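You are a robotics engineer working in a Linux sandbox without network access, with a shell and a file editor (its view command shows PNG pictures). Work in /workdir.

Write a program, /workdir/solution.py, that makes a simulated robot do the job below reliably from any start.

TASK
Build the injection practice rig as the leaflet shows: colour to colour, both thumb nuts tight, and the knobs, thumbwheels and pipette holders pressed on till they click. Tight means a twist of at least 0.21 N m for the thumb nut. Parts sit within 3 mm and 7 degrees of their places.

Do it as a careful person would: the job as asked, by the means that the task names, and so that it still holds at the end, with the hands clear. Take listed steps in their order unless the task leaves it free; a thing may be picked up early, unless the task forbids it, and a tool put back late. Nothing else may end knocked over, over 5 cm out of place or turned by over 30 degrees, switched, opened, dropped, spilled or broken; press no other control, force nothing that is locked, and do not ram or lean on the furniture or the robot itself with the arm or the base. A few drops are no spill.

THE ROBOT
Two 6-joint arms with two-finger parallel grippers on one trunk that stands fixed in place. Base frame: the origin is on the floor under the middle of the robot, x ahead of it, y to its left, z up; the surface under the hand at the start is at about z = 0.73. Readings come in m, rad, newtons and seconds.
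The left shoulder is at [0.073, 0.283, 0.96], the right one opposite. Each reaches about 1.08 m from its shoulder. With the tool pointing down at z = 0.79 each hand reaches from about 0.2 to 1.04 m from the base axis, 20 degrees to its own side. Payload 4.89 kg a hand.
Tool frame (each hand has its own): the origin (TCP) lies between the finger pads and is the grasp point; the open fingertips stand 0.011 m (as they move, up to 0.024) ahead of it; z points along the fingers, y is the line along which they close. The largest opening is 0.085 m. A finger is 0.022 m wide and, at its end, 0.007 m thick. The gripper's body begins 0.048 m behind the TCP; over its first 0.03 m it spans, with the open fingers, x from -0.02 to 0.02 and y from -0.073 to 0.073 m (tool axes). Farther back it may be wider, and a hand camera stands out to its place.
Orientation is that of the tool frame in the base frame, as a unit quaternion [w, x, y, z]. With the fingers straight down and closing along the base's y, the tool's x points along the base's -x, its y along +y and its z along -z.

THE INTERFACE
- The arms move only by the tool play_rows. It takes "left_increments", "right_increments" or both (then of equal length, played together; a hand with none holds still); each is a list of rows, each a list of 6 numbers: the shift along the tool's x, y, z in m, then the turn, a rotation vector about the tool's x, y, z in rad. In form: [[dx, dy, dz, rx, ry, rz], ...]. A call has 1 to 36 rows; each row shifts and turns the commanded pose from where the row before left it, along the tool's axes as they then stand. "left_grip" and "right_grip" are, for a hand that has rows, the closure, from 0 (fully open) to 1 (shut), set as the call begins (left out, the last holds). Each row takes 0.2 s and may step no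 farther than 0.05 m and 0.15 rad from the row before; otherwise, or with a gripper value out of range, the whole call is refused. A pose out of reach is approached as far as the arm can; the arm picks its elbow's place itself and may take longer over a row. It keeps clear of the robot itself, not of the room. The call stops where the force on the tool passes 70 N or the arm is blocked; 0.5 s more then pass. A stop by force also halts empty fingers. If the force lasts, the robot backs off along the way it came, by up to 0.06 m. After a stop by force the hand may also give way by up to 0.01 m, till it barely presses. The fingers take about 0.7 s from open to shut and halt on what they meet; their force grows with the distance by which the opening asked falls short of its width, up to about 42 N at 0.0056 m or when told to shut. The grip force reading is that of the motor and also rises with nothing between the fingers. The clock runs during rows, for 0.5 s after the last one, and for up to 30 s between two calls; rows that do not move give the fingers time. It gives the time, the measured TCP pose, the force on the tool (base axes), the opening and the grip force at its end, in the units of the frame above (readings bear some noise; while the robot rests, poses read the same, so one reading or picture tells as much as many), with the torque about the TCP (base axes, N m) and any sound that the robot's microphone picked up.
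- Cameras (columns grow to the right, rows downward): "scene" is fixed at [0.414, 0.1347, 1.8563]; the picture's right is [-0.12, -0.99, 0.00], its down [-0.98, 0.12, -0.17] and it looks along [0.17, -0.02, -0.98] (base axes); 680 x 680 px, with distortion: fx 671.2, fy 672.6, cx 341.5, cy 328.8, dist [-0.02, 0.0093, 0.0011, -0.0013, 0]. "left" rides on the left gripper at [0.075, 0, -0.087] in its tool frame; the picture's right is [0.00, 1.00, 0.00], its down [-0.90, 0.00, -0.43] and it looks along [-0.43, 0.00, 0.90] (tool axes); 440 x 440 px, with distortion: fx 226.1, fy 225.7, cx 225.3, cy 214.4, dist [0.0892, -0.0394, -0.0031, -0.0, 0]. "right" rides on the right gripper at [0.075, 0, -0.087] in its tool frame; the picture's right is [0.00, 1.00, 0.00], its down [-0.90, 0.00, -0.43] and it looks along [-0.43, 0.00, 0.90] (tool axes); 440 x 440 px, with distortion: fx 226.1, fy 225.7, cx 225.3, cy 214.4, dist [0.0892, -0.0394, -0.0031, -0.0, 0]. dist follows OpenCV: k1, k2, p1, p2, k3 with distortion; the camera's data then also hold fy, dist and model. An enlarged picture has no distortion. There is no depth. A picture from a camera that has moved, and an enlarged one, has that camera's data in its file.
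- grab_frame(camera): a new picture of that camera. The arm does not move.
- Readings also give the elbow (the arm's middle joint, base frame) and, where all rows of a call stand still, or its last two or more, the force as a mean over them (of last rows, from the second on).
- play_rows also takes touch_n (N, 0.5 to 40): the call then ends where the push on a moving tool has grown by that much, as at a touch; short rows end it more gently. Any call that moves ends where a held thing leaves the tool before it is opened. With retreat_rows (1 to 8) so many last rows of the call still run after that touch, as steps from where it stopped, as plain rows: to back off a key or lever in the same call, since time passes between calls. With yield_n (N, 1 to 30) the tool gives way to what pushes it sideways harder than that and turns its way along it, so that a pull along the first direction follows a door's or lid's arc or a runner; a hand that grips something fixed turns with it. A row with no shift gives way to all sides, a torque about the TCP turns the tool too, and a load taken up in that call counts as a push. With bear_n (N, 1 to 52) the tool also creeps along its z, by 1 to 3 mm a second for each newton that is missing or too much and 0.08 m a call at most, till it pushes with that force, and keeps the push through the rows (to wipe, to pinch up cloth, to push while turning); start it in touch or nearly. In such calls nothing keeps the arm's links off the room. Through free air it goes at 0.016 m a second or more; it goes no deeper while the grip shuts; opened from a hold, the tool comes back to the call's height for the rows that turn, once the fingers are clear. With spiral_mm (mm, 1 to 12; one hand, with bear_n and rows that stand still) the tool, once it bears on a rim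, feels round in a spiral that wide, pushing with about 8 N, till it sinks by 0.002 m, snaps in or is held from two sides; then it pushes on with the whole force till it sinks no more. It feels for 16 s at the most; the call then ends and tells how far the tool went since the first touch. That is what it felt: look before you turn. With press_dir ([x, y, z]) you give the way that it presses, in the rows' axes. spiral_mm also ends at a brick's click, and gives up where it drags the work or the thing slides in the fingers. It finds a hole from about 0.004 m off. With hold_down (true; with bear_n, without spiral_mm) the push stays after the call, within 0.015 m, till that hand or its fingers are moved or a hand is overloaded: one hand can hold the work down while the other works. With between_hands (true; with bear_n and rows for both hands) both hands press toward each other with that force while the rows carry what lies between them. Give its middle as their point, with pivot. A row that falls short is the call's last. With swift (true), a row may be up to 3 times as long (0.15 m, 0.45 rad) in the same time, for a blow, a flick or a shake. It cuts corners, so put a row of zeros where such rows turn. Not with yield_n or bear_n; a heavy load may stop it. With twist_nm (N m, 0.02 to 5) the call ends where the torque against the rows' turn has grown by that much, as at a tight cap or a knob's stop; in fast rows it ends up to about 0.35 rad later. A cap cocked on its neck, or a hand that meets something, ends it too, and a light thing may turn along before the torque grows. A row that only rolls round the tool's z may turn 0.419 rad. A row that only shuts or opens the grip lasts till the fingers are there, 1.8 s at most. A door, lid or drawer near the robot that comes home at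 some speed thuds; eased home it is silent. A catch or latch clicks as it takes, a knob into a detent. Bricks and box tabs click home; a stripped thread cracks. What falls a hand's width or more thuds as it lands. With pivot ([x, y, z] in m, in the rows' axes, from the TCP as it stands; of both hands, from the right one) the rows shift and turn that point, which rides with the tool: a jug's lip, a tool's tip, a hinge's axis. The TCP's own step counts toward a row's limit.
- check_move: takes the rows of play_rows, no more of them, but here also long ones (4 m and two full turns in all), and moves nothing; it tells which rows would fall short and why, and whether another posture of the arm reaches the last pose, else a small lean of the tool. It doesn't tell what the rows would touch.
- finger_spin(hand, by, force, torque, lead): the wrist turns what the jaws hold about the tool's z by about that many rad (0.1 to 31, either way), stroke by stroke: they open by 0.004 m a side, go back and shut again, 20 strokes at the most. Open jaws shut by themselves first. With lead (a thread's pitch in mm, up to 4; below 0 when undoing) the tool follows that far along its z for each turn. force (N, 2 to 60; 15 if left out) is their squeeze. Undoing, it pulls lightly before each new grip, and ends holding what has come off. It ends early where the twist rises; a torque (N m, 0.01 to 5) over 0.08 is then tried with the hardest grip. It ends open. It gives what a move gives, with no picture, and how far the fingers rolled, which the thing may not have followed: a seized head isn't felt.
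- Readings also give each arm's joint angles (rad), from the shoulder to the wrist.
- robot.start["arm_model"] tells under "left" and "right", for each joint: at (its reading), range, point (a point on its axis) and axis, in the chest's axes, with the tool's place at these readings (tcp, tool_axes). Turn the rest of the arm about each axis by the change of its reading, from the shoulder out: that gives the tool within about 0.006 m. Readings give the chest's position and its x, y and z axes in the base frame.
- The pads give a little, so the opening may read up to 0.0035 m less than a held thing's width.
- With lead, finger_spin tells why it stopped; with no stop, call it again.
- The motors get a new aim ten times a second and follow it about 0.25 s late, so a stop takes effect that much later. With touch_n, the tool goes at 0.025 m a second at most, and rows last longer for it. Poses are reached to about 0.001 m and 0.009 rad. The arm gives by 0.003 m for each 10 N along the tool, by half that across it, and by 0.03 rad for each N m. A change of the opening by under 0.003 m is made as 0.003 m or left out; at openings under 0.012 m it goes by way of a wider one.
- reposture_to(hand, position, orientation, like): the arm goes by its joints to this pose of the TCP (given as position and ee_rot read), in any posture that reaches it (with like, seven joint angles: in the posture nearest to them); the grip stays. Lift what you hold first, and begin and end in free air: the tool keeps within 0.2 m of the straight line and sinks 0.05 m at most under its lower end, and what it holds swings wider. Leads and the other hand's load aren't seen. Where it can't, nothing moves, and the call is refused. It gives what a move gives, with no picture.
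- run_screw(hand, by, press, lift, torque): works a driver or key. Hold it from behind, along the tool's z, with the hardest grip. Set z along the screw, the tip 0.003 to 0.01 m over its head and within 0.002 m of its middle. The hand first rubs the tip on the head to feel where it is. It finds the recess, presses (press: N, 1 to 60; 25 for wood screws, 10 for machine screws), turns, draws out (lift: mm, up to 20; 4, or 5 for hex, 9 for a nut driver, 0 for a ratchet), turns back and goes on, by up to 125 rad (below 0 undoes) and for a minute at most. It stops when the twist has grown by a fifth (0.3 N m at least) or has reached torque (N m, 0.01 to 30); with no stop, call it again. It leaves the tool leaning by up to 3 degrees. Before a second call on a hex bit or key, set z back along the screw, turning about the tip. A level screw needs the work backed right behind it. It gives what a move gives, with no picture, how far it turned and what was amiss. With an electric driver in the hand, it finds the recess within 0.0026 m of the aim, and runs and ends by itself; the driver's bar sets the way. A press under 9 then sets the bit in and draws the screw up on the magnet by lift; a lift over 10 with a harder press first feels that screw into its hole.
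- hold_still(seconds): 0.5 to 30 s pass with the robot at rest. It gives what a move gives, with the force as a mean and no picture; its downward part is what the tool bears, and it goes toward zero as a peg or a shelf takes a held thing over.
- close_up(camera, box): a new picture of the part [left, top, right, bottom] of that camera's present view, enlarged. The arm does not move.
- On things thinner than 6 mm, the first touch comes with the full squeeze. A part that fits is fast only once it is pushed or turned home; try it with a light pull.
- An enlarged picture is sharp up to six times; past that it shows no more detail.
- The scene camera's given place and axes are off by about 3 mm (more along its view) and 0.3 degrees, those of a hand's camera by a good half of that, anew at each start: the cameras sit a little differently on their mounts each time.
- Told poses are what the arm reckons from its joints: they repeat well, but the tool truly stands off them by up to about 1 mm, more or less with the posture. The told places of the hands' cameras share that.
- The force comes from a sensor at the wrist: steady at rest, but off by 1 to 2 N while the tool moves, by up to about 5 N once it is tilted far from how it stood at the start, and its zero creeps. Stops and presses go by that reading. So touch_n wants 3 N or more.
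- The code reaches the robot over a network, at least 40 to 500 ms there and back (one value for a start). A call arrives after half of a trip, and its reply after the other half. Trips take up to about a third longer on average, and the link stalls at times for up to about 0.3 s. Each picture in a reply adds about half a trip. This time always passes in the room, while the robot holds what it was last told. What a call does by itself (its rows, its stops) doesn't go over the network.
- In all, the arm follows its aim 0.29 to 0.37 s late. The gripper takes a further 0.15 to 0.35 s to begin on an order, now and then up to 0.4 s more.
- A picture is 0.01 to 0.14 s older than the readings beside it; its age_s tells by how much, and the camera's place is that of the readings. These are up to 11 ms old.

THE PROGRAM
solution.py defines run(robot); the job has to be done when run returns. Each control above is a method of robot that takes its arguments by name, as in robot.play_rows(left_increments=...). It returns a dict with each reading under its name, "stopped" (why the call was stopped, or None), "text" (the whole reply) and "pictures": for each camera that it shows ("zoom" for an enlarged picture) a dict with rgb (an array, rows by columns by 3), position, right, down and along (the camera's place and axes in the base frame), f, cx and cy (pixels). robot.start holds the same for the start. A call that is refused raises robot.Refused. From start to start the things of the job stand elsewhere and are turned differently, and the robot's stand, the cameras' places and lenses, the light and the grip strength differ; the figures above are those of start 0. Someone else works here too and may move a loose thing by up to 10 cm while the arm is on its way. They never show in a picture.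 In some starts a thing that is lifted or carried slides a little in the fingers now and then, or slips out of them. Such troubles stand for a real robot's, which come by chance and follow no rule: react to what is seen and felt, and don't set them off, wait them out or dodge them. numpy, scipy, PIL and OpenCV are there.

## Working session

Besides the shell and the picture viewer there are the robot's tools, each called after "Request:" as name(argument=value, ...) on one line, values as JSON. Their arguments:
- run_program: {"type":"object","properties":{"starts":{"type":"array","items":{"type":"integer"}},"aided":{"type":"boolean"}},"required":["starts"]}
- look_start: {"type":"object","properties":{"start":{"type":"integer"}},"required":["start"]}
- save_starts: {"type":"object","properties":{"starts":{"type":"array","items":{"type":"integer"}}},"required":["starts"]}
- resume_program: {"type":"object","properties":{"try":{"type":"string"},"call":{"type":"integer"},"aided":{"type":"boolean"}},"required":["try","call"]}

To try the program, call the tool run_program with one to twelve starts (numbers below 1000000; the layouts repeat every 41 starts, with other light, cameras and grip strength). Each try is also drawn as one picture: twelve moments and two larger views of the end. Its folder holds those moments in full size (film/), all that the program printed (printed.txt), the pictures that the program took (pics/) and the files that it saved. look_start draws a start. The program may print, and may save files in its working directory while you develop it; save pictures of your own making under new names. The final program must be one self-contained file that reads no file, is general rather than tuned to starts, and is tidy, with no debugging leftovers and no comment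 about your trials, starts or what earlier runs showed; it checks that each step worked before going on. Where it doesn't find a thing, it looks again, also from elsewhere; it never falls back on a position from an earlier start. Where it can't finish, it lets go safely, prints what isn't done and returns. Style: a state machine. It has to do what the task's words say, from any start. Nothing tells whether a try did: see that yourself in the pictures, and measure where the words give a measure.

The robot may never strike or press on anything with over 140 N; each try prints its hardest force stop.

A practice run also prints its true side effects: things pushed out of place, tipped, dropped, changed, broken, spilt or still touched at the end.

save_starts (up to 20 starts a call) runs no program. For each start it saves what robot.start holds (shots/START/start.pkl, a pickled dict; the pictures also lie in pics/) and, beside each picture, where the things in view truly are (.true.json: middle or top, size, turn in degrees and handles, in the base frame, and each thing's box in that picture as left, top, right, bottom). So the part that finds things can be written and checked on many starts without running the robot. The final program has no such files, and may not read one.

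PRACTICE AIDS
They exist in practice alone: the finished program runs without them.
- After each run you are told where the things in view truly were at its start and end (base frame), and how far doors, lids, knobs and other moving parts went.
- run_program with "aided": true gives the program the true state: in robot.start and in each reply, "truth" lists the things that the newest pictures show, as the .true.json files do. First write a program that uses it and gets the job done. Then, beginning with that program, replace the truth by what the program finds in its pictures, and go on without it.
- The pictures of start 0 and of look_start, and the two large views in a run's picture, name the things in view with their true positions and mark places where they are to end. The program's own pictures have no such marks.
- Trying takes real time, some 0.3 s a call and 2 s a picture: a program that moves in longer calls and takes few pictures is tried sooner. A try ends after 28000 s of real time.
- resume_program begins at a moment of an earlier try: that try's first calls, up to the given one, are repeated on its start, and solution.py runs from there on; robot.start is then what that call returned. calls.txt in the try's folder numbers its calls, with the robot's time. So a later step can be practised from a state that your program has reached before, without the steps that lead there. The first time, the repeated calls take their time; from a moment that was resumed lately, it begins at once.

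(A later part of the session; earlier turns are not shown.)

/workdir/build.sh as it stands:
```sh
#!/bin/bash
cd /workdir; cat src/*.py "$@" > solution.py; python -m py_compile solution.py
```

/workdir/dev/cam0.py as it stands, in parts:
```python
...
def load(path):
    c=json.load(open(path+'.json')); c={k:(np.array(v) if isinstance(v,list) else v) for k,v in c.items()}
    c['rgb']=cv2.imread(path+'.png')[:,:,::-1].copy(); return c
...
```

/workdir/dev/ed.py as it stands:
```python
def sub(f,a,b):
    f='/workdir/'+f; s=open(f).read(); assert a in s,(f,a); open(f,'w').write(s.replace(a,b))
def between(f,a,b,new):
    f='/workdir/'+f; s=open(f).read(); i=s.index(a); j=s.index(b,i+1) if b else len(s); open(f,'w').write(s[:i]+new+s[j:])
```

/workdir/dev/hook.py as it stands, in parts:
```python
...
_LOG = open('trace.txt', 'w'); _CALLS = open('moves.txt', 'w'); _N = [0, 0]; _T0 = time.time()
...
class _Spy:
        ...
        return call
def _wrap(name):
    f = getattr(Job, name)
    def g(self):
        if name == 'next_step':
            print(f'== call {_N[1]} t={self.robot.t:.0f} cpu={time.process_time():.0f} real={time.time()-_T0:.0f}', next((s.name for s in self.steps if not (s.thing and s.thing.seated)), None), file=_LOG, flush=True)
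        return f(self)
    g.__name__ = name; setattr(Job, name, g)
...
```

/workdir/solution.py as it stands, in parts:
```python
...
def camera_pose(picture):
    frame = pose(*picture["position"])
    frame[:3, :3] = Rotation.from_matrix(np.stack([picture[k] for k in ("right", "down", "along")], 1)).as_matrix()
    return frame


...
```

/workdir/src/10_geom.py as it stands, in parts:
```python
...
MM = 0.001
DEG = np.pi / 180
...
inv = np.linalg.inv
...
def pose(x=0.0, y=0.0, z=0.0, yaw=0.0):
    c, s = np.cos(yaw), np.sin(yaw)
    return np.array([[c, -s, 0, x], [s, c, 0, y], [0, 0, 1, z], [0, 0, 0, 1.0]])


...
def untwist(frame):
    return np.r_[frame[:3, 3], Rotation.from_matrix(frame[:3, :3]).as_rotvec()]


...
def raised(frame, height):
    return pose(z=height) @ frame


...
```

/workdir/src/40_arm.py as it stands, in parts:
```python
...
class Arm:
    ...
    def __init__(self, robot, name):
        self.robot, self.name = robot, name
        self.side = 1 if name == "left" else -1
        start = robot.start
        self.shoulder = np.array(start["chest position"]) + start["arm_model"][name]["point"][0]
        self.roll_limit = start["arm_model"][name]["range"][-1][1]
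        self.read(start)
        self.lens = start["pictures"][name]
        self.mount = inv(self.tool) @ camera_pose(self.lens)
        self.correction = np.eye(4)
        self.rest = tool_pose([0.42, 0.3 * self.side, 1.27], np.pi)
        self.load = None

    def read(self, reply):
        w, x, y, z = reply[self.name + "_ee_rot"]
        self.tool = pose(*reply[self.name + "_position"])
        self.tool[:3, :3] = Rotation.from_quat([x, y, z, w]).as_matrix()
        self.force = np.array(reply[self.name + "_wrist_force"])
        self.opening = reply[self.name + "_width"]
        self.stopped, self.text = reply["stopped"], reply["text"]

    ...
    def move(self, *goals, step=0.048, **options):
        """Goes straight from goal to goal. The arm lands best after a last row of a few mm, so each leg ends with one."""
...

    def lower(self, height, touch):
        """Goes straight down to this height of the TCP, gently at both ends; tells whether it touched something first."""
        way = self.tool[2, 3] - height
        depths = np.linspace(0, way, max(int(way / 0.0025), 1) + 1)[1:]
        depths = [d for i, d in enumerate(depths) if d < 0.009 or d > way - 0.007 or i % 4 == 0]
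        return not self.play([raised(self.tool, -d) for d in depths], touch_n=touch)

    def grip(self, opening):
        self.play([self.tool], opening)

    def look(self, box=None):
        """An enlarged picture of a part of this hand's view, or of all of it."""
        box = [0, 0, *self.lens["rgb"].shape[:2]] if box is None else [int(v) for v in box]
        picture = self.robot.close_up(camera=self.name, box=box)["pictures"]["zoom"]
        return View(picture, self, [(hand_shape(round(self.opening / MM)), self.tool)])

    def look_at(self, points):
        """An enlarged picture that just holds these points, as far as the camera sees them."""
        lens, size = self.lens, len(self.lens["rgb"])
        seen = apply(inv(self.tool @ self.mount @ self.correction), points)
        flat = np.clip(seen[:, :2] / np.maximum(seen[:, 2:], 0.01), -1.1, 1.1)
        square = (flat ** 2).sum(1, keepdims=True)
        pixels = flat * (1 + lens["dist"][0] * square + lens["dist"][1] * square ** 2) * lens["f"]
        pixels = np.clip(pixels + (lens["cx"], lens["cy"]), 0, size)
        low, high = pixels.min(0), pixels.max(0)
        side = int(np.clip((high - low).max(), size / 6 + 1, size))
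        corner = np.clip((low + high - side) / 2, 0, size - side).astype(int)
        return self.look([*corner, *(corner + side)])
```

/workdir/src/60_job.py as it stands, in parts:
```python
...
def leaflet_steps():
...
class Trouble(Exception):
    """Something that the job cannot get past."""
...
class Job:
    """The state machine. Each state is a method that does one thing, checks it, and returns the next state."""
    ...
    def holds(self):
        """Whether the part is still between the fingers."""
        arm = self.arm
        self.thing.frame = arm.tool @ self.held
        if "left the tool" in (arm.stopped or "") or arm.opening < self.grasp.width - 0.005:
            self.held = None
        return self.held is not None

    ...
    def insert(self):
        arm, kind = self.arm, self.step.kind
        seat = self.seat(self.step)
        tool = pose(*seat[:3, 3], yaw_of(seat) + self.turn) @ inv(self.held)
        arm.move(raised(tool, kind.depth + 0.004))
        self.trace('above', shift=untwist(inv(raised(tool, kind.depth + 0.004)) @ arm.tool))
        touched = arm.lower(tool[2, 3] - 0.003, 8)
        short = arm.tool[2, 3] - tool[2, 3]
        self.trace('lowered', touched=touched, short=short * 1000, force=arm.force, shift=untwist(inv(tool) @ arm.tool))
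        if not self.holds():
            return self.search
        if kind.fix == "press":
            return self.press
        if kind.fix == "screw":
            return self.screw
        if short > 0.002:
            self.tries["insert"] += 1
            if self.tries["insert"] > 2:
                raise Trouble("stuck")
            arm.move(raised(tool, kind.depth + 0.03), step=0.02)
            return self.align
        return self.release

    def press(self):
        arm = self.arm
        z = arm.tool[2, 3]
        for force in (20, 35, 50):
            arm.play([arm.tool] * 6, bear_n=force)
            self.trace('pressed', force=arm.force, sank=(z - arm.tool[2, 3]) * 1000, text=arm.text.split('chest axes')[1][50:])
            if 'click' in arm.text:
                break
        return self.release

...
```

```bash
cd /workdir && cat runs/012_start1/probe.txt | cut -c1-900
```

```text
keys ['stopped', 'text', 't', 'left_position', 'left_ee_rot', 'left_wrist_force', 'left_ft_torque', 'left_width', 'left_gripper_force', 'left_joint angles', 'left_elbow', 'right_position', 'right_ee_rot', 'right_wrist_force', 'right_ft_torque', 'right_width', 'right_gripper_force', 'right_joint angles', 'right_elbow', "left joints allow a turn about the tool's z of", 'chest position', 'chest axes', 'truth', 'pictures', 'arm_model']
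  0.0   0.0 [ 0.  -0.  -0.2 -0.  -0.  -0. ] [-0.4 -0.6  5.5 -0.  -0.  -0. ] [-0.1, -0.3, -1.1] [0.12, -0.01, -0.01] stopped in row 4 (
  0.8   0.0 [ 0.6  0.4 -0.3 -0.  -0.  -0. ] [ 0.5  0.3  4.8 -0.  -0.  -0. ] [0.2, -0.4, -1.2] [0.06, 0.04, 0.0] stopped in row 4 (
  0.4   0.7 [ 0.5  0.6 -0.  -0.  -0.  -0. ] [ 0.6  0.2  4.9 -0.  -0.  -0. ] [-0.3, -1.0, 0.8] [0.1, -0.06, 0.01] stopped in row 4 (
 -0.4   0.7 [ 0.1  1.4 -0.1 -0.  -0.  -0. ] [-0.5  0.7  5.6 -0.  -0.  -0. ] [0.4, -0.4, -0.8] [0.11, 0.04, -0.01] stopped in row 4 (
 -0.8   0.0 [-1.3  0.5 -0.2 -0.  -0.  -0. ] [-0.7  0.4 15.8 -0.  -0.  -0. ] [-0.3, -0.9, 1.0] [0.1, -0.02, 0.02] stopped in row 9 (
 -0.4  -0.7 [-0.4 -0.4  0.2 -0.  -0.  -0. ] [-0.7 -0.5 15.9 -0.  -0.  -0. ] [-0.1, -0.5, -0.1] [0.09, 0.01, 0.02] stopped in row 9 (
  0.4  -0.7 [ 0.9 -0.7  0.2 -0.  -0.  -0. ] [ 0.9 -1.   4.9 -0.  -0.  -0. ] [-0.4, -0.4, 0.3] [0.02, -0.06, 0.0] stopped in row 4 (
  1.6   0.0 [ 0.8  0.5 -0.  -0.  -0.  -0. ] [ 1.1 -0.1  5.  -0.  -0.  -0. ] [-0.1, -0.8, 0.7] [0.05, 0.01, 0.01] stopped in row 4 (
  1.3   0.9 [ 1.9  1.3  0.2 -0.  -0.  -0. ] [ 1.9  0.8  5.2 -0.  -0.  -0. ] [0.8, -0.9, 0.2] [0.1, 0.1, 0.02] stopped in row 4 (
  0.5   1.5 [ 0.2  2.1  0.1 -0.  -0.  -0. ] [ 0.3  1.9  5.2 -0.  -0.  -0. ] [0.0, -0.7, 0.4] [0.06, 0.0, 0.0] stopped in row 4 (
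 -0.5   1.5 [-0.6  1.2 -0.2 -0.  -0.  -0. ] [-0.7  0.8  5.6 -0.  -0.  -0. ] [0.1, -0.7, -1.3] [0.12, 0.04, 0.0] stopped in row 4 (
 -1.3   0.9 [-1.2  1.7 -0.4 -0.  -0.  -0. ] [-1.1  1.4  5.4 -0.  -0.  -0. ] [0.1, -1.3, 0.2] [0.13, -0.09, 0.01] stopped in row 4 (
 -1.6   0.0 [-1.7  0.7 -0.4 -0.  -0.  -0. ] [-1.6  0.3 16.1 -0.  -0.  -0. ] [0.1, -0.9, 0.7] [0.09, -0.01, 0.0] stopped in row 9 (
 -1.3  -0.9 [-1.5 -0.5  0.2 -0.  -0.  -0. ] [-1.5 -1.  16.5 -0.  -0.  -0. ] [-0.3, -0.8, 0.8] [0.06, -0.05, -0.01] stopped in row 9 (
 -0.5  -1.5 [-0.7 -1.1 -0.6 -0.  -0.  -0. ] [-0.6 -1.1  6.2 -0.  -0.  -0. ] [0.5, -0.4, -1.2] [0.03, 0.06, 0.0] stopped in row 4 (
  0.5  -1.5 [-0.1 -1.5 -0.5 -0.  -0.  -0. ] [ 0.4 -2.2  5.4 -0.  -0.  -0. ] [-0.1, -0.6, 1.4] [0.01, -0.03, -0.01] stopped in row 4 (
  1.3  -0.9 [ 2.  -0.6  0.5 -0.  -0.  -0. ] [ 1.7 -1.   5.7 -0.  -0.  -0. ] [0.2, -0.6, 0.7] [0.07, -0.01, 0.01] stopped in row 4 (
t: 183.2
left_position: [0.6387, 0.4104, 0.8539]
left_ee_rot: [-0.001, 0.741, -0.672, 0.001]
left_wrist_force: [0.2, -0.6, 0.7]
left_ft_torque: [0.07, -0.01, 0.01]
left_width: 0.0258
left_gripper_force: 42.8
left_joint angles: [-0.218, 0.4, 0.0, 1.881, 2.285, 1.569, 1.45]
left_elbow: [0.2231, 0.4491, 1.352]
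right_position: [0.4205, -0.3013, 1.268]
right_ee_rot: [-0.001, -0.002, 1.0, 0.002]
right_wrist_force: [0.4, 0.0, -0.1]
right_ft_torque: [0.01, 0.05, 0.01]
right_width: 0.0851
right_gripper_force: 0.0
right_joint angles: [-0.045, -0.265, 0.0, 1.47, 1.204, 1.567, -0.049]
right_elbow: [-0.0509, -0.408, 1.37]
left joints allow a turn about the tool's z of: [4.363, -1.571]
chest position: [-0.0001, -0.0001, 0.96]
chest axes: [[1.0, 0.0, 0.0], [0.0, 1.0, 0.0], [0.0, 0.0, 1.0]]
stopped in row 4 (left hand): the force on the tool changed by as much as was asked; the commanded pose now lies on the row's line, as far along as the tool got
```

```bash
cd /workdir && cat > dev/x_probe.py <<'EOF'


def run(robot):
    s = robot.start
    def tool_of(r):
        w, x, y, z = r["left_ee_rot"]; t = pose(*r["left_position"]); t[:3, :3] = Rotation.from_quat([x, y, z, w]).as_matrix(); return t
    cur = [tool_of(s)]; home = cur[0].copy()
    out = open('probe.txt', 'w')
    def play(poses, tag=None, **k):
        chain = [cur[0], *poses]
        r = robot.play_rows(left_increments=[untwist(inv(a) @ b).tolist() for a, b in zip(chain, chain[1:])], **k)
        cur[0] = tool_of(r)
        if tag: print(tag, k, r['t'], np.round(untwist(inv(home) @ cur[0]) / np.repeat([MM, DEG], 3), 1), r['left_wrist_force'], r['left_ft_torque'], r['text'].split('chest axes')[1][52:].replace('\n', '|')[:330], file=out, flush=True)
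        return r
    for dx, dy in [(-1.1, -0.1), (0.5, 0.5), (-1.1, 1.5)]:
        g = home @ pose(dx * MM, dy * MM)
        up = np.linspace(cur[0][2, 3], home[2, 3] + 0.004, 9)[1:]
        play([raised(cur[0], z - cur[0][2, 3]) for z in up] + [raised(g, 0.005), g, g], 'above')
        r = play([raised(cur[0], -d) for d in [0.003, 0.005, 0.007, 0.009, 0.011, 0.013, 0.0145, 0.016, 0.0175, 0.019, 0.0205, 0.022, 0.0235, 0.025]], 'lower', touch_n=3)
        for k in range(2):
            if home[2, 3] - cur[0][2, 3] < 0.02:
                play([cur[0]] * 2, 'spiral', bear_n=8, spiral_mm=2.5)
EOF
./build.sh dev/x_probe.py
```

```text
(no output)
```

Request:
resume_program(try="011_start1", call=77)

```text
start 1: the program ran to its end; ended at 163 s after 8 calls; force stops 0; side effects: icsi spacer1 is still touched; picture: runs/013_start1/film.png
truly, at the start (base frame, m): injection rig base middle [0.62, 0.281, 0.776], turned -85.0 degrees; riser block middle [0.441, 0.307, 0.737], turned 151.0 degrees; teal coarse drive middle [0.422, 0.485, 0.745], turned -163.0 degrees; fine drive middle [0.468, 0.222, 0.739], turned -29.0 degrees; gold holder arm middle [0.889, 0.618, 0.74], turned 129.0 degrees; teal injector barrel middle [0.674, 0.495, 0.757], turned -106.0 degrees; riser block middle [0.629, -0.013, 0.737], turned 24.0 degrees; red coarse drive middle [0.469, 0.058, 0.745], turned -70.0 degrees; fine drive middle [0.839, -0.024, 0.739], turned 46.0 degrees; gold holder arm middle [0.441, -0.047, 0.74], turned -83.0 degrees; red injector barrel middle [0.55, 0.042, 0.757], turned 162.0 degrees; round stage insert middle [0.457, 0.604, 0.737], turned 37.0 degrees; practice dish middle [0.711, -0.046, 0.736], turned -173.0 degrees; thumb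 nut middle [0.747, 0.505, 0.738], turned 108.0 degrees; blue drive knob middle [0.594, 0.582, 0.739], turned -160.0 degrees; black injector thumbwheel middle [0.698, 0.577, 0.738], turned 174.0 degrees
truly, at the end (base frame, m): injection rig base middle [0.62, 0.281, 0.776], turned -85.0 degrees; riser block middle [0.637, 0.413, 0.753], turned -85.0 degrees; teal coarse drive middle [0.422, 0.485, 0.745], turned -163.0 degrees; fine drive middle [0.468, 0.222, 0.739], turned -29.0 degrees; gold holder arm middle [0.889, 0.618, 0.74], turned 129.0 degrees; teal injector barrel middle [0.674, 0.495, 0.757], turned -106.0 degrees; riser block middle [0.629, -0.013, 0.737], turned 24.0 degrees; red coarse drive middle [0.469, 0.058, 0.745], turned -70.0 degrees; fine drive middle [0.839, -0.024, 0.739], turned 46.0 degrees; gold holder arm middle [0.441, -0.047, 0.74], turned -83.0 degrees; red injector barrel middle [0.55, 0.042, 0.757], turned 162.0 degrees; round stage insert middle [0.65, 0.284, 0.756], turned -17.0 degrees; practice dish middle [0.65, 0.284, 0.765], turned -145.0 degrees; thumb nut middle [0.747, 0.505, 0.738], turned 108.0 degrees; blue drive knob middle [0.594, 0.582, 0.739], turned -160.0 degrees; black injector thumbwheel middle [0.698, 0.577, 0.738], turned 174.0 degrees
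```

```bash
cd /workdir && cat runs/013_start1/probe.txt | cut -c1-600
```

```text
above {} 130.7 [-1.4 -0.2 -0.6 -0.  -0.  -0. ] [-0.7, -0.3, -0.5] [0.06, -0.11, 0.0] ]
lower {'touch_n': 3} 134.3 [-1.4 -0.5 25.  -0.  -0.  -0. ] [-0.3, -0.4, -0.4] [0.07, -0.04, 0.0] ]
above {} 137.3 [ 0.1  0.7 -0.3 -0.  -0.  -0. ] [-0.1, -0.3, -0.9] [0.08, -0.03, 0.02] ]
lower {'touch_n': 3} 138.9 [-0.5  0.5  5.9 -0.  -0.  -0. ] [0.2, -0.6, -0.3] [0.17, -0.05, 0.0] 0, 1.0]]|stopped in row 5 (left hand): the force on the tool changed by as much as was asked; the commanded pose now lies on the row's line, as far along as the tool got
spiral {'bear_n': 8, 'spiral_mm': 2.5} 148.8 [-1.3  0.4 81.6 -0.   0.5 -0.1] [-0.8, -1.1, 0.8] [0.12, -0.11, 0.01] ]|stopped in row 2 (left hand): it sank and bears again, or is held from two sides; the commanded pose is now the measured one
above {} 151.8 [-1.4  1.4 -0.1 -0.3  0.1 -0.1] [0.1, -0.8, -0.8] [0.14, 0.02, 0.0] ]
lower {'touch_n': 3} 153.6 [-1.3  0.5  8.1 -0.2  0.2 -0.1] [0.3, -0.4, -1.7] [0.02, -0.08, -0.01] 0, 1.0]]|stopped in row 6 (left hand): the force on the tool changed by as much as was asked; the commanded pose now lies on the row's line, as far along as the tool got
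spiral {'bear_n': 8, 'spiral_mm': 2.5} 162.6 [-1.4  0.1 81.6 -0.3  0.6  0.1] [-0.5, -0.8, 1.2] [0.09, -0.06, 0.02] ]|stopped in row 2 (left hand): it sank and bears again, or is held from two sides; the commanded pose is now the measured one
```

```bash
cd /workdir && head -3 runs/013_start1/calls.txt; tail -3 runs/013_start1/calls.txt; ls runs/013_start1 runs/013_start1/pics | head -30; du -sh runs; df -h /workdir | tail -1; ls start0/pics; cat dev/ed.py
```

```text
1 0.1 s close_up
2 0.4 s close_up
3 0.7 s close_up
83 151.8 s play_rows
84 153.6 s play_rows
85 162.6 s play_rows
runs/013_start1:
calls.txt
film
film.png
printed.txt
probe.txt
solution.py
547M	runs
/dev/vda        252G  2.1G   80G   3% /
000_left.json
000_left.png
000_right.json
000_right.png
000_scene.json
000_scene.png
def sub(f,a,b):
    f='/workdir/'+f; s=open(f).read(); assert a in s,(f,a); open(f,'w').write(s.replace(a,b))
def between(f,a,b,new):
    f='/workdir/'+f; s=open(f).read(); i=s.index(a); j=s.index(b,i+1) if b else len(s); open(f,'w').write(s[:i]+new+s[j:])ls: cannot access 'runs/013_start1/pics': No such file or directory
```

```bash
cd /workdir && python - <<'EOF'
import sys; sys.path.insert(0,'dev')
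from ed import *
sub('src/40_arm.py','''        self.lens = start["pictures"][name]
        self.mount = inv(self.tool) @ camera_pose(self.lens)
''','''        picture = start["pictures"][name]
        self.lens = {key: picture[key] for key in ("f", "cx", "cy", "dist")}
        self.frame_size = len(picture["rgb"])
        self.mount = inv(self.tool) @ camera_pose(picture)
''')
sub('src/40_arm.py','''[0, 0, *self.lens["rgb"].shape[:2]]''','''[0, 0, self.frame_size, self.frame_size]''')
sub('src/40_arm.py','''lens, size = self.lens, len(self.lens["rgb"])''','''lens, size = self.lens, self.frame_size''')
between('src/40_arm.py','    def lower(self','    def grip(self','''    def lower(self, height, touch, gentle=0.006):
        """Goes straight down to this height of the TCP, slowly at first and at last; tells whether it touched something."""
        way, depths = self.tool[2, 3] - height, [0.0]
        while depths[-1] < way:
            is_slow = depths[-1] < gentle or depths[-1] > way - 0.011
            depths.append(min(depths[-1] + (0.0015 if is_slow else 0.005), way))
        return not self.play([raised(self.tool, -d) for d in depths[1:]], touch_n=touch)

    def bear(self, force, rows=2, **options):
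        """Presses along the fingers without moving otherwise."""
        self.play([self.tool] * rows, bear_n=force, **options)

''')
between('src/60_job.py','        touched = arm.lower(tool[2, 3] - 0.003, 8)','    def press(self)','''        touched = arm.lower(tool[2, 3] - 0.003, 3.5, 0.022)
        short = arm.tool[2, 3] - tool[2, 3]
        self.trace('lowered', touched=touched, short=short * 1000, force=arm.force, shift=untwist(inv(tool) @ arm.tool))
        for _ in range(3):
            if short > (0.002 if kind.fix == "set" else kind.depth - 0.0015):
                arm.bear(8, spiral_mm=2.5)
                short = arm.tool[2, 3] - tool[2, 3]
                self.trace('spiral', short=short * 1000, force=arm.force, shift=untwist(inv(tool) @ arm.tool), why=arm.stopped)
        if not self.holds():
            return self.search
        if kind.fix == "press":
            return self.press
        if kind.fix == "screw":
            return self.screw
        if short > 0.002:
            self.tries["insert"] += 1
            if self.tries["insert"] > 2:
                raise Trouble("stuck")
            arm.move(raised(tool, kind.depth + 0.03), step=0.02)
            return self.align
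        return self.release

''')
between('dev/hook.py','def _wrap(name)',None,'''import io, zlib, base64
_KINDS = {k.name: k for v in list(globals().values()) for k in (v.values() if isinstance(v, dict) and v is not globals() else [v]) if isinstance(k, Kind)}
class _P(pickle.Pickler):
    def persistent_id(s, o):
        if isinstance(o, Kind): return 'kind', o.name
        if isinstance(o, _Spy): return 'robot', 0
        if isinstance(o, type) and o.__name__ in ('Job', 'Arm', 'Thing', 'Room', 'Step', 'Grasp'): return 'cls', o.__name__
def _load(data, robot):
    class U(pickle.Unpickler):
        def persistent_load(s, p): return {'kind': lambda: _KINDS[p[1]], 'robot': lambda: robot, 'cls': lambda: globals()[p[1]]}[p[0]]()
    return U(io.BytesIO(zlib.decompress(data))).load()
_STATES = open('states.txt', 'w')
def _wrap(name):
    f = getattr(Job, name)
    def g(self):
        b = io.BytesIO(); _P(b).dump(self)
        print(_N[1], name, (self.step.name if self.step else '-').replace(' ', '_'), base64.b64encode(zlib.compress(b.getvalue())).decode(), file=_STATES, flush=True)
        if name == 'next_step':
            nxt = next((s.name for s in self.steps if not (s.thing and s.thing.seated)), None)
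            print(f'== call {_N[1]} t={self.robot.t:.0f} cpu={time.process_time():.0f} real={time.time()-_T0:.0f}', nxt, file=_LOG, flush=True)
            if _STOP and nxt and _STOP in nxt: return None
        return f(self)
    g.__name__ = name; setattr(Job, name, g)
for _n in _STATE_NAMES if '_STATE_NAMES' in globals() else 'survey next_step plan approach take search set_down carry align insert press screw release verify finish'.split(): _wrap(_n)
_RESUME = None; _STOP = None; _PATCH = None
def run(robot):
    try:
        spy = _Spy(robot)
        if _RESUME:
            _N[1] = _RESUME[0]; job = _load(base64.b64decode(_RESUME[2]), spy)
            fresh = {s.name: s for s in leaflet_steps()}
            for s in job.steps: s.place = fresh[s.name].place
            if _PATCH: _PATCH(job)
            job.run(getattr(job, _RESUME[1]))
        else: Job(spy).run()
    except Exception:
        traceback.print_exc(file=_LOG); print(traceback.format_exc()[-600:])
    _LOG.flush()
''')
EOF
cat > dev/resume.py <<'EOF'
"""resume.py RUNPREFIX STATE STEPSUBSTR [nth] [stop=...] [extra.py]: builds solution.py resuming there; prints try and call"""
import sys,glob,os,subprocess
d=sorted(glob.glob('/workdir/runs/'+sys.argv[1]+'*'))[0]
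rows=[l.split() for l in open(d+'/states.txt')]
rest=sys.argv[4:]; nth=[int(a) for a in rest if a.lstrip('-').isdigit()]
hits=[r for r in rows if r[1]==sys.argv[2] and sys.argv[3] in r[2]]
r=hits[nth[0] if nth else 0]
txt=f'\n_RESUME = ({r[0]}, {r[1]!r}, {r[3]!r})\n'
for a in rest:
    if a.startswith('stop='): txt+=f'_STOP = {a[5:]!r}\n'
    if a.endswith('.py'): txt+=open(a).read()
open('/workdir/tmp/resume_part.py','w').write(txt)
subprocess.run(['/workdir/build.sh','dev/hook.py','tmp/resume_part.py'])
print(os.path.basename(d),'call',r[0],r[1],r[2],len(hits),'hits')
EOF
./build.sh dev/hook.py
```

```text
(no output)
```

Request:
run_program(starts=[1,4], aided=true)

```text
start 1: the program ran to its end; ended at 106 s after 65 calls; force stops 0; side effects: none; picture: runs/014_start1/film.png
truly, at the start (base frame, m): injection rig base middle [0.62, 0.281, 0.776], turned -85.0 degrees; riser block middle [0.441, 0.307, 0.737], turned 151.0 degrees; teal coarse drive middle [0.422, 0.485, 0.745], turned -163.0 degrees; fine drive middle [0.468, 0.222, 0.739], turned -29.0 degrees; gold holder arm middle [0.889, 0.618, 0.74], turned 129.0 degrees; teal injector barrel middle [0.674, 0.495, 0.757], turned -106.0 degrees; riser block middle [0.629, -0.013, 0.737], turned 24.0 degrees; red coarse drive middle [0.469, 0.058, 0.745], turned -70.0 degrees; fine drive middle [0.839, -0.024, 0.739], turned 46.0 degrees; gold holder arm middle [0.441, -0.047, 0.74], turned -83.0 degrees; red injector barrel middle [0.55, 0.042, 0.757], turned 162.0 degrees; round stage insert middle [0.457, 0.604, 0.737], turned 37.0 degrees; practice dish middle [0.711, -0.046, 0.736], turned -173.0 degrees; thumb nut middle [0.747, 0.505, 0.738], turned 108.0 degrees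; blue drive knob middle [0.594, 0.582, 0.739], turned -160.0 degrees; black injector thumbwheel middle [0.698, 0.577, 0.738], turned 174.0 degrees
truly, at the end (base frame, m): injection rig base middle [0.62, 0.281, 0.776], turned -85.0 degrees; riser block middle [0.441, 0.307, 0.737], turned 151.0 degrees; teal coarse drive middle [0.422, 0.485, 0.745], turned -163.0 degrees; fine drive middle [0.468, 0.222, 0.739], turned -29.0 degrees; gold holder arm middle [0.889, 0.618, 0.74], turned 129.0 degrees; teal injector barrel middle [0.674, 0.495, 0.757], turned -106.0 degrees; riser block middle [0.629, -0.013, 0.737], turned 24.0 degrees; red coarse drive middle [0.469, 0.058, 0.745], turned -70.0 degrees; fine drive middle [0.839, -0.024, 0.739], turned 46.0 degrees; gold holder arm middle [0.441, -0.047, 0.74], turned -83.0 degrees; red injector barrel middle [0.55, 0.042, 0.757], turned 162.0 degrees; round stage insert middle [0.65, 0.283, 0.756], turned -17.0 degrees; practice dish middle [0.662, 0.231, 0.752], turned -173.0 degrees; thumb nut middle [0.747, 0.505, 0.738], turned 108.0 degrees; blue drive knob middle [0.594, 0.582, 0.739], turned -160.0 degrees; black injector thumbwheel middle [0.698, 0.577, 0.738], turned 174.0 degrees
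stopping: cannot find the dish

start 4: the program ran to its end; ended at 1075 s after 396 calls; force stops 0; side effects: none; picture: runs/014_start4/film.png
truly, at the start (base frame, m): injection rig base middle [0.582, 0.191, 0.776], turned -85.0 degrees; riser block middle [0.351, 0.372, 0.737], turned 104.0 degrees; teal coarse drive middle [0.425, 0.302, 0.745], turned -172.0 degrees; fine drive middle [0.421, 0.213, 0.739], turned -63.0 degrees; gold holder arm middle [0.481, 0.466, 0.74], turned 141.0 degrees; teal injector barrel middle [0.791, 0.559, 0.757], turned -16.0 degrees; riser block middle [0.794, -0.143, 0.737], turned -136.0 degrees; red coarse drive middle [0.439, 0.04, 0.745], turned -70.0 degrees; fine drive middle [0.576, -0.157, 0.739], turned -16.0 degrees; gold holder arm middle [0.597, -0.021, 0.74], turned 166.0 degrees; red injector barrel middle [0.905, -0.107, 0.757], turned 114.0 degrees; round stage insert middle [0.708, 0.514, 0.737], turned -17.0 degrees; practice dish middle [0.74, -0.034, 0.736], turned -119.0 degrees; thumb nut middle [0.41, 0.449, 0.738], turned 66.0 degrees; blue drive knob middle [0.565, 0.468, 0.739], turned -122.0 degrees; black injector thumbwheel middle [0.655, 0.411, 0.738], turned 52.0 degrees
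truly, at the end (base frame, m): injection rig base middle [0.582, 0.191, 0.776], turned -85.0 degrees; riser block middle [0.6, 0.323, 0.753], turned -85.0 degrees; teal coarse drive middle [0.582, 0.322, 0.775], turned -85.0 degrees; fine drive middle [0.599, 0.323, 0.791], turned -85.0 degrees; gold holder arm middle [0.601, 0.312, 0.81], turned -85.0 degrees; teal injector barrel middle [0.534, 0.257, 0.773], turned -40.0 degrees; riser block middle [0.624, 0.065, 0.753], turned 96.0 degrees; red coarse drive middle [0.607, 0.062, 0.775], turned -85.0 degrees; fine drive middle [0.624, 0.064, 0.791], turned 95.0 degrees; gold holder arm middle [0.624, 0.075, 0.81], turned 95.0 degrees; red injector barrel middle [0.547, 0.117, 0.773], turned 118.0 degrees; round stage insert middle [0.612, 0.193, 0.756], turned -42.0 degrees; practice dish middle [0.612, 0.193, 0.765], turned -115.0 degrees; thumb nut middle [0.599, 0.333, 0.82], turned -40.0 degrees; blue drive knob middle [0.563, 0.329, 0.791], turned -147.0 degrees; black injector thumbwheel middle [0.534, 0.257, 0.8], turned 35.0 degrees
```

```bash
cd /workdir && tail -12 runs/014_start1/trace.txt | cut -c1-250; grep -v "base merit\|above shift" runs/014_start4/trace.txt | sed -n '4,$p' | cut -c1-260 | awk '/thumb nut on the teal/{f=1} f||/^==|spiral|verify|!!/' | cut -c1-330 | sed 's/ force=\[[^]]*\]//' | head -150
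```

```text
    2 approach merit 0.80 0.21
    3 gripped left width 57.8 of 58 angles [-134.82 -0.15] force [-0.8 -0.6  0. ]
    4 in hand merit 0.81 shift [0.50 0.54 0.14 -0.08 -0.22 0.00]
    5 base merit 0.90 shift [0.15 0.76 0.68 -0.02 0.01 0.22]
    6 above shift [0.12 0.29 -0.21 0.07 0.12 -0.04]
    7 lowered shift [0.20 0.17 -0.21 0.07 0.12 -0.04] touched=True short=0.21 force=[-0.60 -0.40 0.10]
    8 verify merit 0.85 shift [0.15 -0.25 0.49 0.18 -0.07 -0.00]
== call 53 t=88 cpu=21 real=138 dish
    9 approach merit 0.38 0.22 0.22
   10 gripped left width 38.0 of 38 angles [157.51 0.16] force [-0.5 -0.3 -0.1]
      !! call 60 play_rows: stopped in row 12 (left hand): the held thing left the tool; the commanded pose is now the measured one ['heard: thud']
   11 search merit 
== call 38 t=42 cpu=20 real=80 stage insert
   10 verify merit 0.80 shift [0.44 -0.22 0.92 0.27 -0.17 -0.00]
== call 63 t=107 cpu=24 real=162 dish
   18 verify merit 0.85 shift [0.22 0.29 -0.34 0.21 -0.44 -0.00]
== call 77 t=131 cpu=25 real=194 riser on the teal side
      !! call 101 play_rows: stopped in row 2 (left hand): it sank and bears again, or is held from two sides; the commanded pose is now the measured one []
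   27 spiral shift [-0.68 0.39 0.10 0.09 0.53 0.30] short=-0.10 why=stopped in row 2 (left hand): it sank and bears again, or is held from two sides; the commanded pose is now the measured one
   28 verify merit 0.91 shift [-1.36 -0.59 -0.69 -0.46 0.37 -0.24]
== call 104 t=197 cpu=28 real=283 riser on the red side
      !! call 117 play_rows: stopped in row 2 (right hand): it sank and bears again, or is held from two sides; the commanded pose is now the measured one []
   35 spiral shift [-0.27 0.10 0.01 -0.32 -0.08 -0.12] short=-0.02 why=stopped in row 2 (right hand): it sank and bears again, or is held from two sides; the commanded pose is now the measured one
   36 verify merit 0.87 shift [-0.02 0.12 2.33 -0.06 -1.38 0.14]
== call 120 t=233 cpu=28 real=367 teal coarse drive on the teal side
      !! call 133 play_rows: stopped in row 2 (left hand): it sank and bears again, or is held from two sides; the commanded pose is now the measured one []
   43 spiral shift [0.23 -0.03 -0.55 0.28 -0.32 -0.32] short=0.55 why=stopped in row 2 (left hand): it sank and bears again, or is held from two sides; the commanded pose is now the measured one
   44 verify merit 0.89 shift [0.27 -0.01 0.77 0.87 -0.08 0.28]
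== call 136 t=267 cpu=29 real=432 red coarse drive on the red side
      !! call 148 play_rows: stopped in row 2 (left hand): it sank and bears again, or is held from two sides; the commanded pose is now the measured one []
   51 spiral shift [0.31 0.08 -0.59 0.01 -0.58 0.14] short=0.59 why=stopped in row 2 (left hand): it sank and bears again, or is held from two sides; the commanded pose is now the measured one
   52 verify merit 0.92 shift [-0.06 -0.09 0.74 0.62 0.01 -0.26]
== call 151 t=295 cpu=30 real=497 fine drive on the teal side
   59 verify merit 0.89 shift [0.10 0.62 0.27 -0.06 -0.42 -0.08]
== call 165 t=319 cpu=30 real=542 fine drive on the red side
      !! call 177 play_rows: stopped in row 2 (left hand): it sank and bears again, or is held from two sides; the commanded pose is now the measured one []
   66 spiral shift [-0.81 -0.52 0.24 -0.03 0.52 0.19] short=-0.22 why=stopped in row 2 (left hand): it sank and bears again, or is held from two sides; the commanded pose is now the measured one
   67 verify merit 0.89 shift [0.68 -0.04 0.59 0.43 -0.07 -0.09]
== call 180 t=349 cpu=31 real=613 gold arm on the teal side
   74 verify merit 0.90 shift [-0.15 -0.34 1.45 -0.19 0.25 0.10]
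== call 194 t=374 cpu=32 real=673 gold arm on the red side
   81 verify merit 0.95 shift [0.58 0.53 1.50 1.19 0.05 -0.36]
== call 208 t=400 cpu=33 real=728 thumb nut on the teal side
   82 approach merit 0.78 0.27
   83 gripped left width 29.6 of 30 angles [-0.34 -5.16] force [0.7 0.2 0.6]
   84 approach merit 0.79 0.21
   85 gripped left width 29.6 of 30 angles [-164.94 -0.10] force [-0.4  0.2  0.3]
   86 in hand merit 0.73 shift [-0.18 -0.13 0.08 -0.20 -0.13 -0.00]
   89 lowered shift [0.42 -0.32 -8.63 -0.23 0.03 0.14] touched=True short=8.63
   90 spun sank=2.60 text=0]] | fingers rolled: 17.104 | strokes: 6
   91 spun sank=4.60 text=0]] | fingers rolled: 15.708 | strokes: 6
      !! call 232 finger_spin: the twist at the wrist rose to the torque asked for []
   92 spun sank=4.70 text=0]] | fingers rolled: 4.835 | strokes: 4 | stopped: the twist at the wrist rose to the torque asked for
   93 verify merit 0.72 shift [-0.51 -0.76 1.88 -0.95 0.08 -0.04]
== call 235 t=616 cpu=38 real=1658 thumb nut on the red side
   94 approach merit 0.79 0.26
   95 gripped left width 30.0 of 30 angles [134.97 -0.36] force [ 1.2  0.3 -0.5]
   96 in hand merit 0.68 shift [0.43 -0.32 0.70 -0.10 -1.35 -0.00]
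   99 lowered shift [0.62 -0.05 -11.09 0.25 -0.06 0.05] touched=True short=11.11
      !! call 247 play_rows: stopped in row 2 (left hand): it sank and bears again, or is held from two sides; the commanded pose is now the measured one []
  100 spiral shift [-0.66 -0.27 -7.52 0.21 -0.31 0.05] short=7.51 why=stopped in row 2 (left hand): it sank and bears again, or is held from two sides; the commanded pose is now the measured one
  101 spun sank=3.80 text=0]] | fingers rolled: 17.453 | strokes: 7
  102 spun sank=5.70 text=0]] | fingers rolled: 15.708 | strokes: 6
      !! call 250 finger_spin: the twist at the wrist rose to the torque asked for []
  103 spun sank=6.20 text=0]] | fingers rolled: 4.817 | strokes: 4 | stopped: the twist at the wrist rose to the torque asked for
  104 verify merit 0.70 shift [-0.20 -0.05 2.95 2.89 -2.29 0.08]
== call 253 t=814 cpu=40 real=2437 knob on the teal side
  105 approach merit 0.74 0.32
  106 gripped left width 23.9 of 24 angles [-149.62 -0.03] force [ 0.7  0.3 -0.7]
  107 in hand merit 0.85 shift [-1.19 -0.01 0.78 0.21 2.64 -0.01]
  109 support merit 0.88 shift [0.10 0.08 -0.14 -0.13 0.13 -0.20]
  111 lowered shift [-0.31 -0.27 -0.61 -0.13 -0.01 -0.21] touched=True short=0.62
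      !! call 265 play_rows: None ['heard: snap']
  112 pressed sank=1.90 text=4, -0.0002, 1.0]] | heard: snap
  113 pressed sank=5.20 text=7, -0.0003, 1.0]]
  114 pressed sank=5.60 text=2, -0.0005, 1.0]]
  115 verify merit 0.86 shift [-0.13 -0.36 0.82 1.51 0.01 0.00]
== call 270 t=846 cpu=42 real=2577 knob on the red side
  116 approach merit 0.77 0.30
  117 gripped left width 23.9 of 24 angles [149.87 0.25] force [1.3 0.1 0. ]
  118 in hand merit 0.86 shift [-1.16 -0.27 0.72 -0.13 2.64 0.01]
  120 support merit 0.88 shift [-0.15 -0.01 0.01 -0.09 -0.26 0.09]
  122 lowered shift [-0.14 -0.39 -0.40 0.11 -0.10 0.01] touched=True short=0.40
  123 pressed sank=0.50 text=0.0, 1.0]]
      !! call 283 play_rows: None ['heard: snap']
  124 pressed sank=5.10 text=08, 0.0001, 1.0]] | heard: snap
  125 pressed sank=5.40 text=13, 0.0001, 1.0]]
  126 verify merit 0.88 shift [0.03 -0.28 0.70 2.19 0.18 0.00]
== call 287 t=876 cpu=44 real=2696 teal pipette holder on the teal side
  127 approach merit 0.84
  128 gripped left width 17.9 of 18 angles [96.56 4.29] force [ 0.9  0.5 -0.6]
  129 in hand merit 0.81 shift [-0.71 0.00 0.76 0.14 0.52 -0.34]
  131 support merit 0.87 shift [0.16 -0.32 -0.05 0.03 0.07 -0.20]
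  133 lowered shift [-0.10 0.96 -6.39 0.06 0.43 0.29] touched=True short=6.39
  134 pressed sank=0.10 text=5, -0.0002, 1.0]]
  135 pressed sank=0.60 text=9, -0.0004, 1.0]]
      !! call 301 play_rows: None ['heard: snap']
  136 pressed sank=8.70 text=3, -0.0005, 1.0]] | heard: snap
  137 verify merit 0.87 shift [0.27 0.00 0.23 -0.51 0.86 -0.19]
== call 304 t=904 cpu=45 real=2799 red pipette holder on the red side
  138 approach merit 0.78
  139 gripped left width 17.9 of 18 angles [97.30 -3.66] force [1.9 0.5 0.2]
  140 in hand merit 0.84 shift [0.07 -0.31 -0.49 -0.06 0.82 -0.08]
  142 support merit 0.86 shift [-0.62 0.09 -0.00 -0.02 -0.02 0.16]
  144 lowered shift [-0.28 -0.26 -5.70 -0.18 0.00 0.08] touched=True short=5.71
      !! call 316 play_rows: None ['heard: snap']
  145 pressed sank=6.50 text=4, -0.0001, 1.0]] | heard: snap
  146 pressed sank=6.60 text=9, -0.0001, 1.0]]
  147 pressed sank=8.40 text=3, -0.0001, 1.0]]
  148 verify merit 0.83 shift [-0.87 -0.77 -0.66 0.91 -0.22 -0.40]
== call 321 t=929 cpu=45 real=2884 teal barrel on the teal side
  149 approach merit 0.88 0.12
  150 gripped left width 22.0 of 22 angles [89.89 20.03] force [ 0.7 -0.3 -1.3]
  151 approach merit 0.80 0.10
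  152 gripped left width 21.7 of 22 angles [-165.07 -0.20] force [1.8 0.5 0.4]
  153 in hand merit 0.90 shift [0.99 0.00 -0.60 -0.09 -0.12 -0.00]
  156 lowered shift [-0.15 0.23 -0.44 -0.31 0.01 0.14] touched=True short=0.44
  157 verify merit 0.89 shift [-0.64 -0.69 3.34 0.47 0.05 -0.00]
== call 345 t=976 cpu=50 real=2968 red barrel on the red side
  158 approach merit 0.87 0.09
  159 gripped right width 22.0 of 22 angles [-134.97 -0.19] force [ 0.2 -1.3  1. ]
  160 in hand merit 0.91 shift [1.11 0.31 -0.21 0.22 -0.19 0.01]
  163 lowered shift [-0.28 -0.58 -0.34 0.22 0.06 0.16] touched=True short=0.33
  164 verify merit 0.87 shift [1.23 -0.37 2.12 -0.06 -0.10 0.00]
== call 360 t=1006 cpu=52 real=3020 thumbwheel on the teal side
  165 approach merit 0.87 0.26
  166 gripped left width 33.4 of 34 angles [-164.71 0.00] force [ 1.5 -0.5  0.5]
  167 in hand merit 0.88 shift [-0.18 0.05 0.09 0.09 0.12 -0.00]
  169 support merit 0.84 shift [-0.14 -0.17 0.09 -0.16 0.10 -0.00]
  171 lowered shift [-0.14 0.14 1.57 0.07 -0.22 0.14] touched=False short=-1.57
  172 pressed sank=0.50 text=4, -0.0002, 1.0]]
  173 pressed sank=7.60 text=5, -0.0002, 1.0]]
      !! call 375 play_rows: None ['heard: snap']
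  174 pressed sank=22.80 text=7, -0.0003, 1.0]] | heard: snap
  175 verify merit 0.81 shift [0.44 0.97 -2.10 0.03 -0.27 -0.01]
== call 378 t=1041 cpu=53 real=3134 thumbwheel on the red side
  176 approach merit 0.77 0.36
  177 gripped left width 33.8 of 34 angles [134.82 0.11] force [1.2 0.2 0.6]
  178 in hand merit 0.84 shift [-0.10 -0.13 -0.65 0.18 -0.69 0.00]
  180 support merit 0.78 shift [-0.98 -0.56 0.06 -0.03 0.26 -0.01]
  182 lowered shift [-0.46 0.27 0.61 0.09 -0.45 -0.02] touched=True short=-0.62
  183 pressed sank=0.70 text=4, -0.0001, 1.0]]
      !! call 391 play_rows: None ['heard: snap']
  184 pressed sank=8.00 text=6, -0.0001, 1.0]] | heard: snap
  185 pressed sank=32.50 text=4, -0.0001, 1.0]]
  186 verify merit 0.85 shift [-0.27 0.78 -1.94 -0.04 -0.38 -0.01]
== call 395 t=1071 cpu=55 real=3227 None
```

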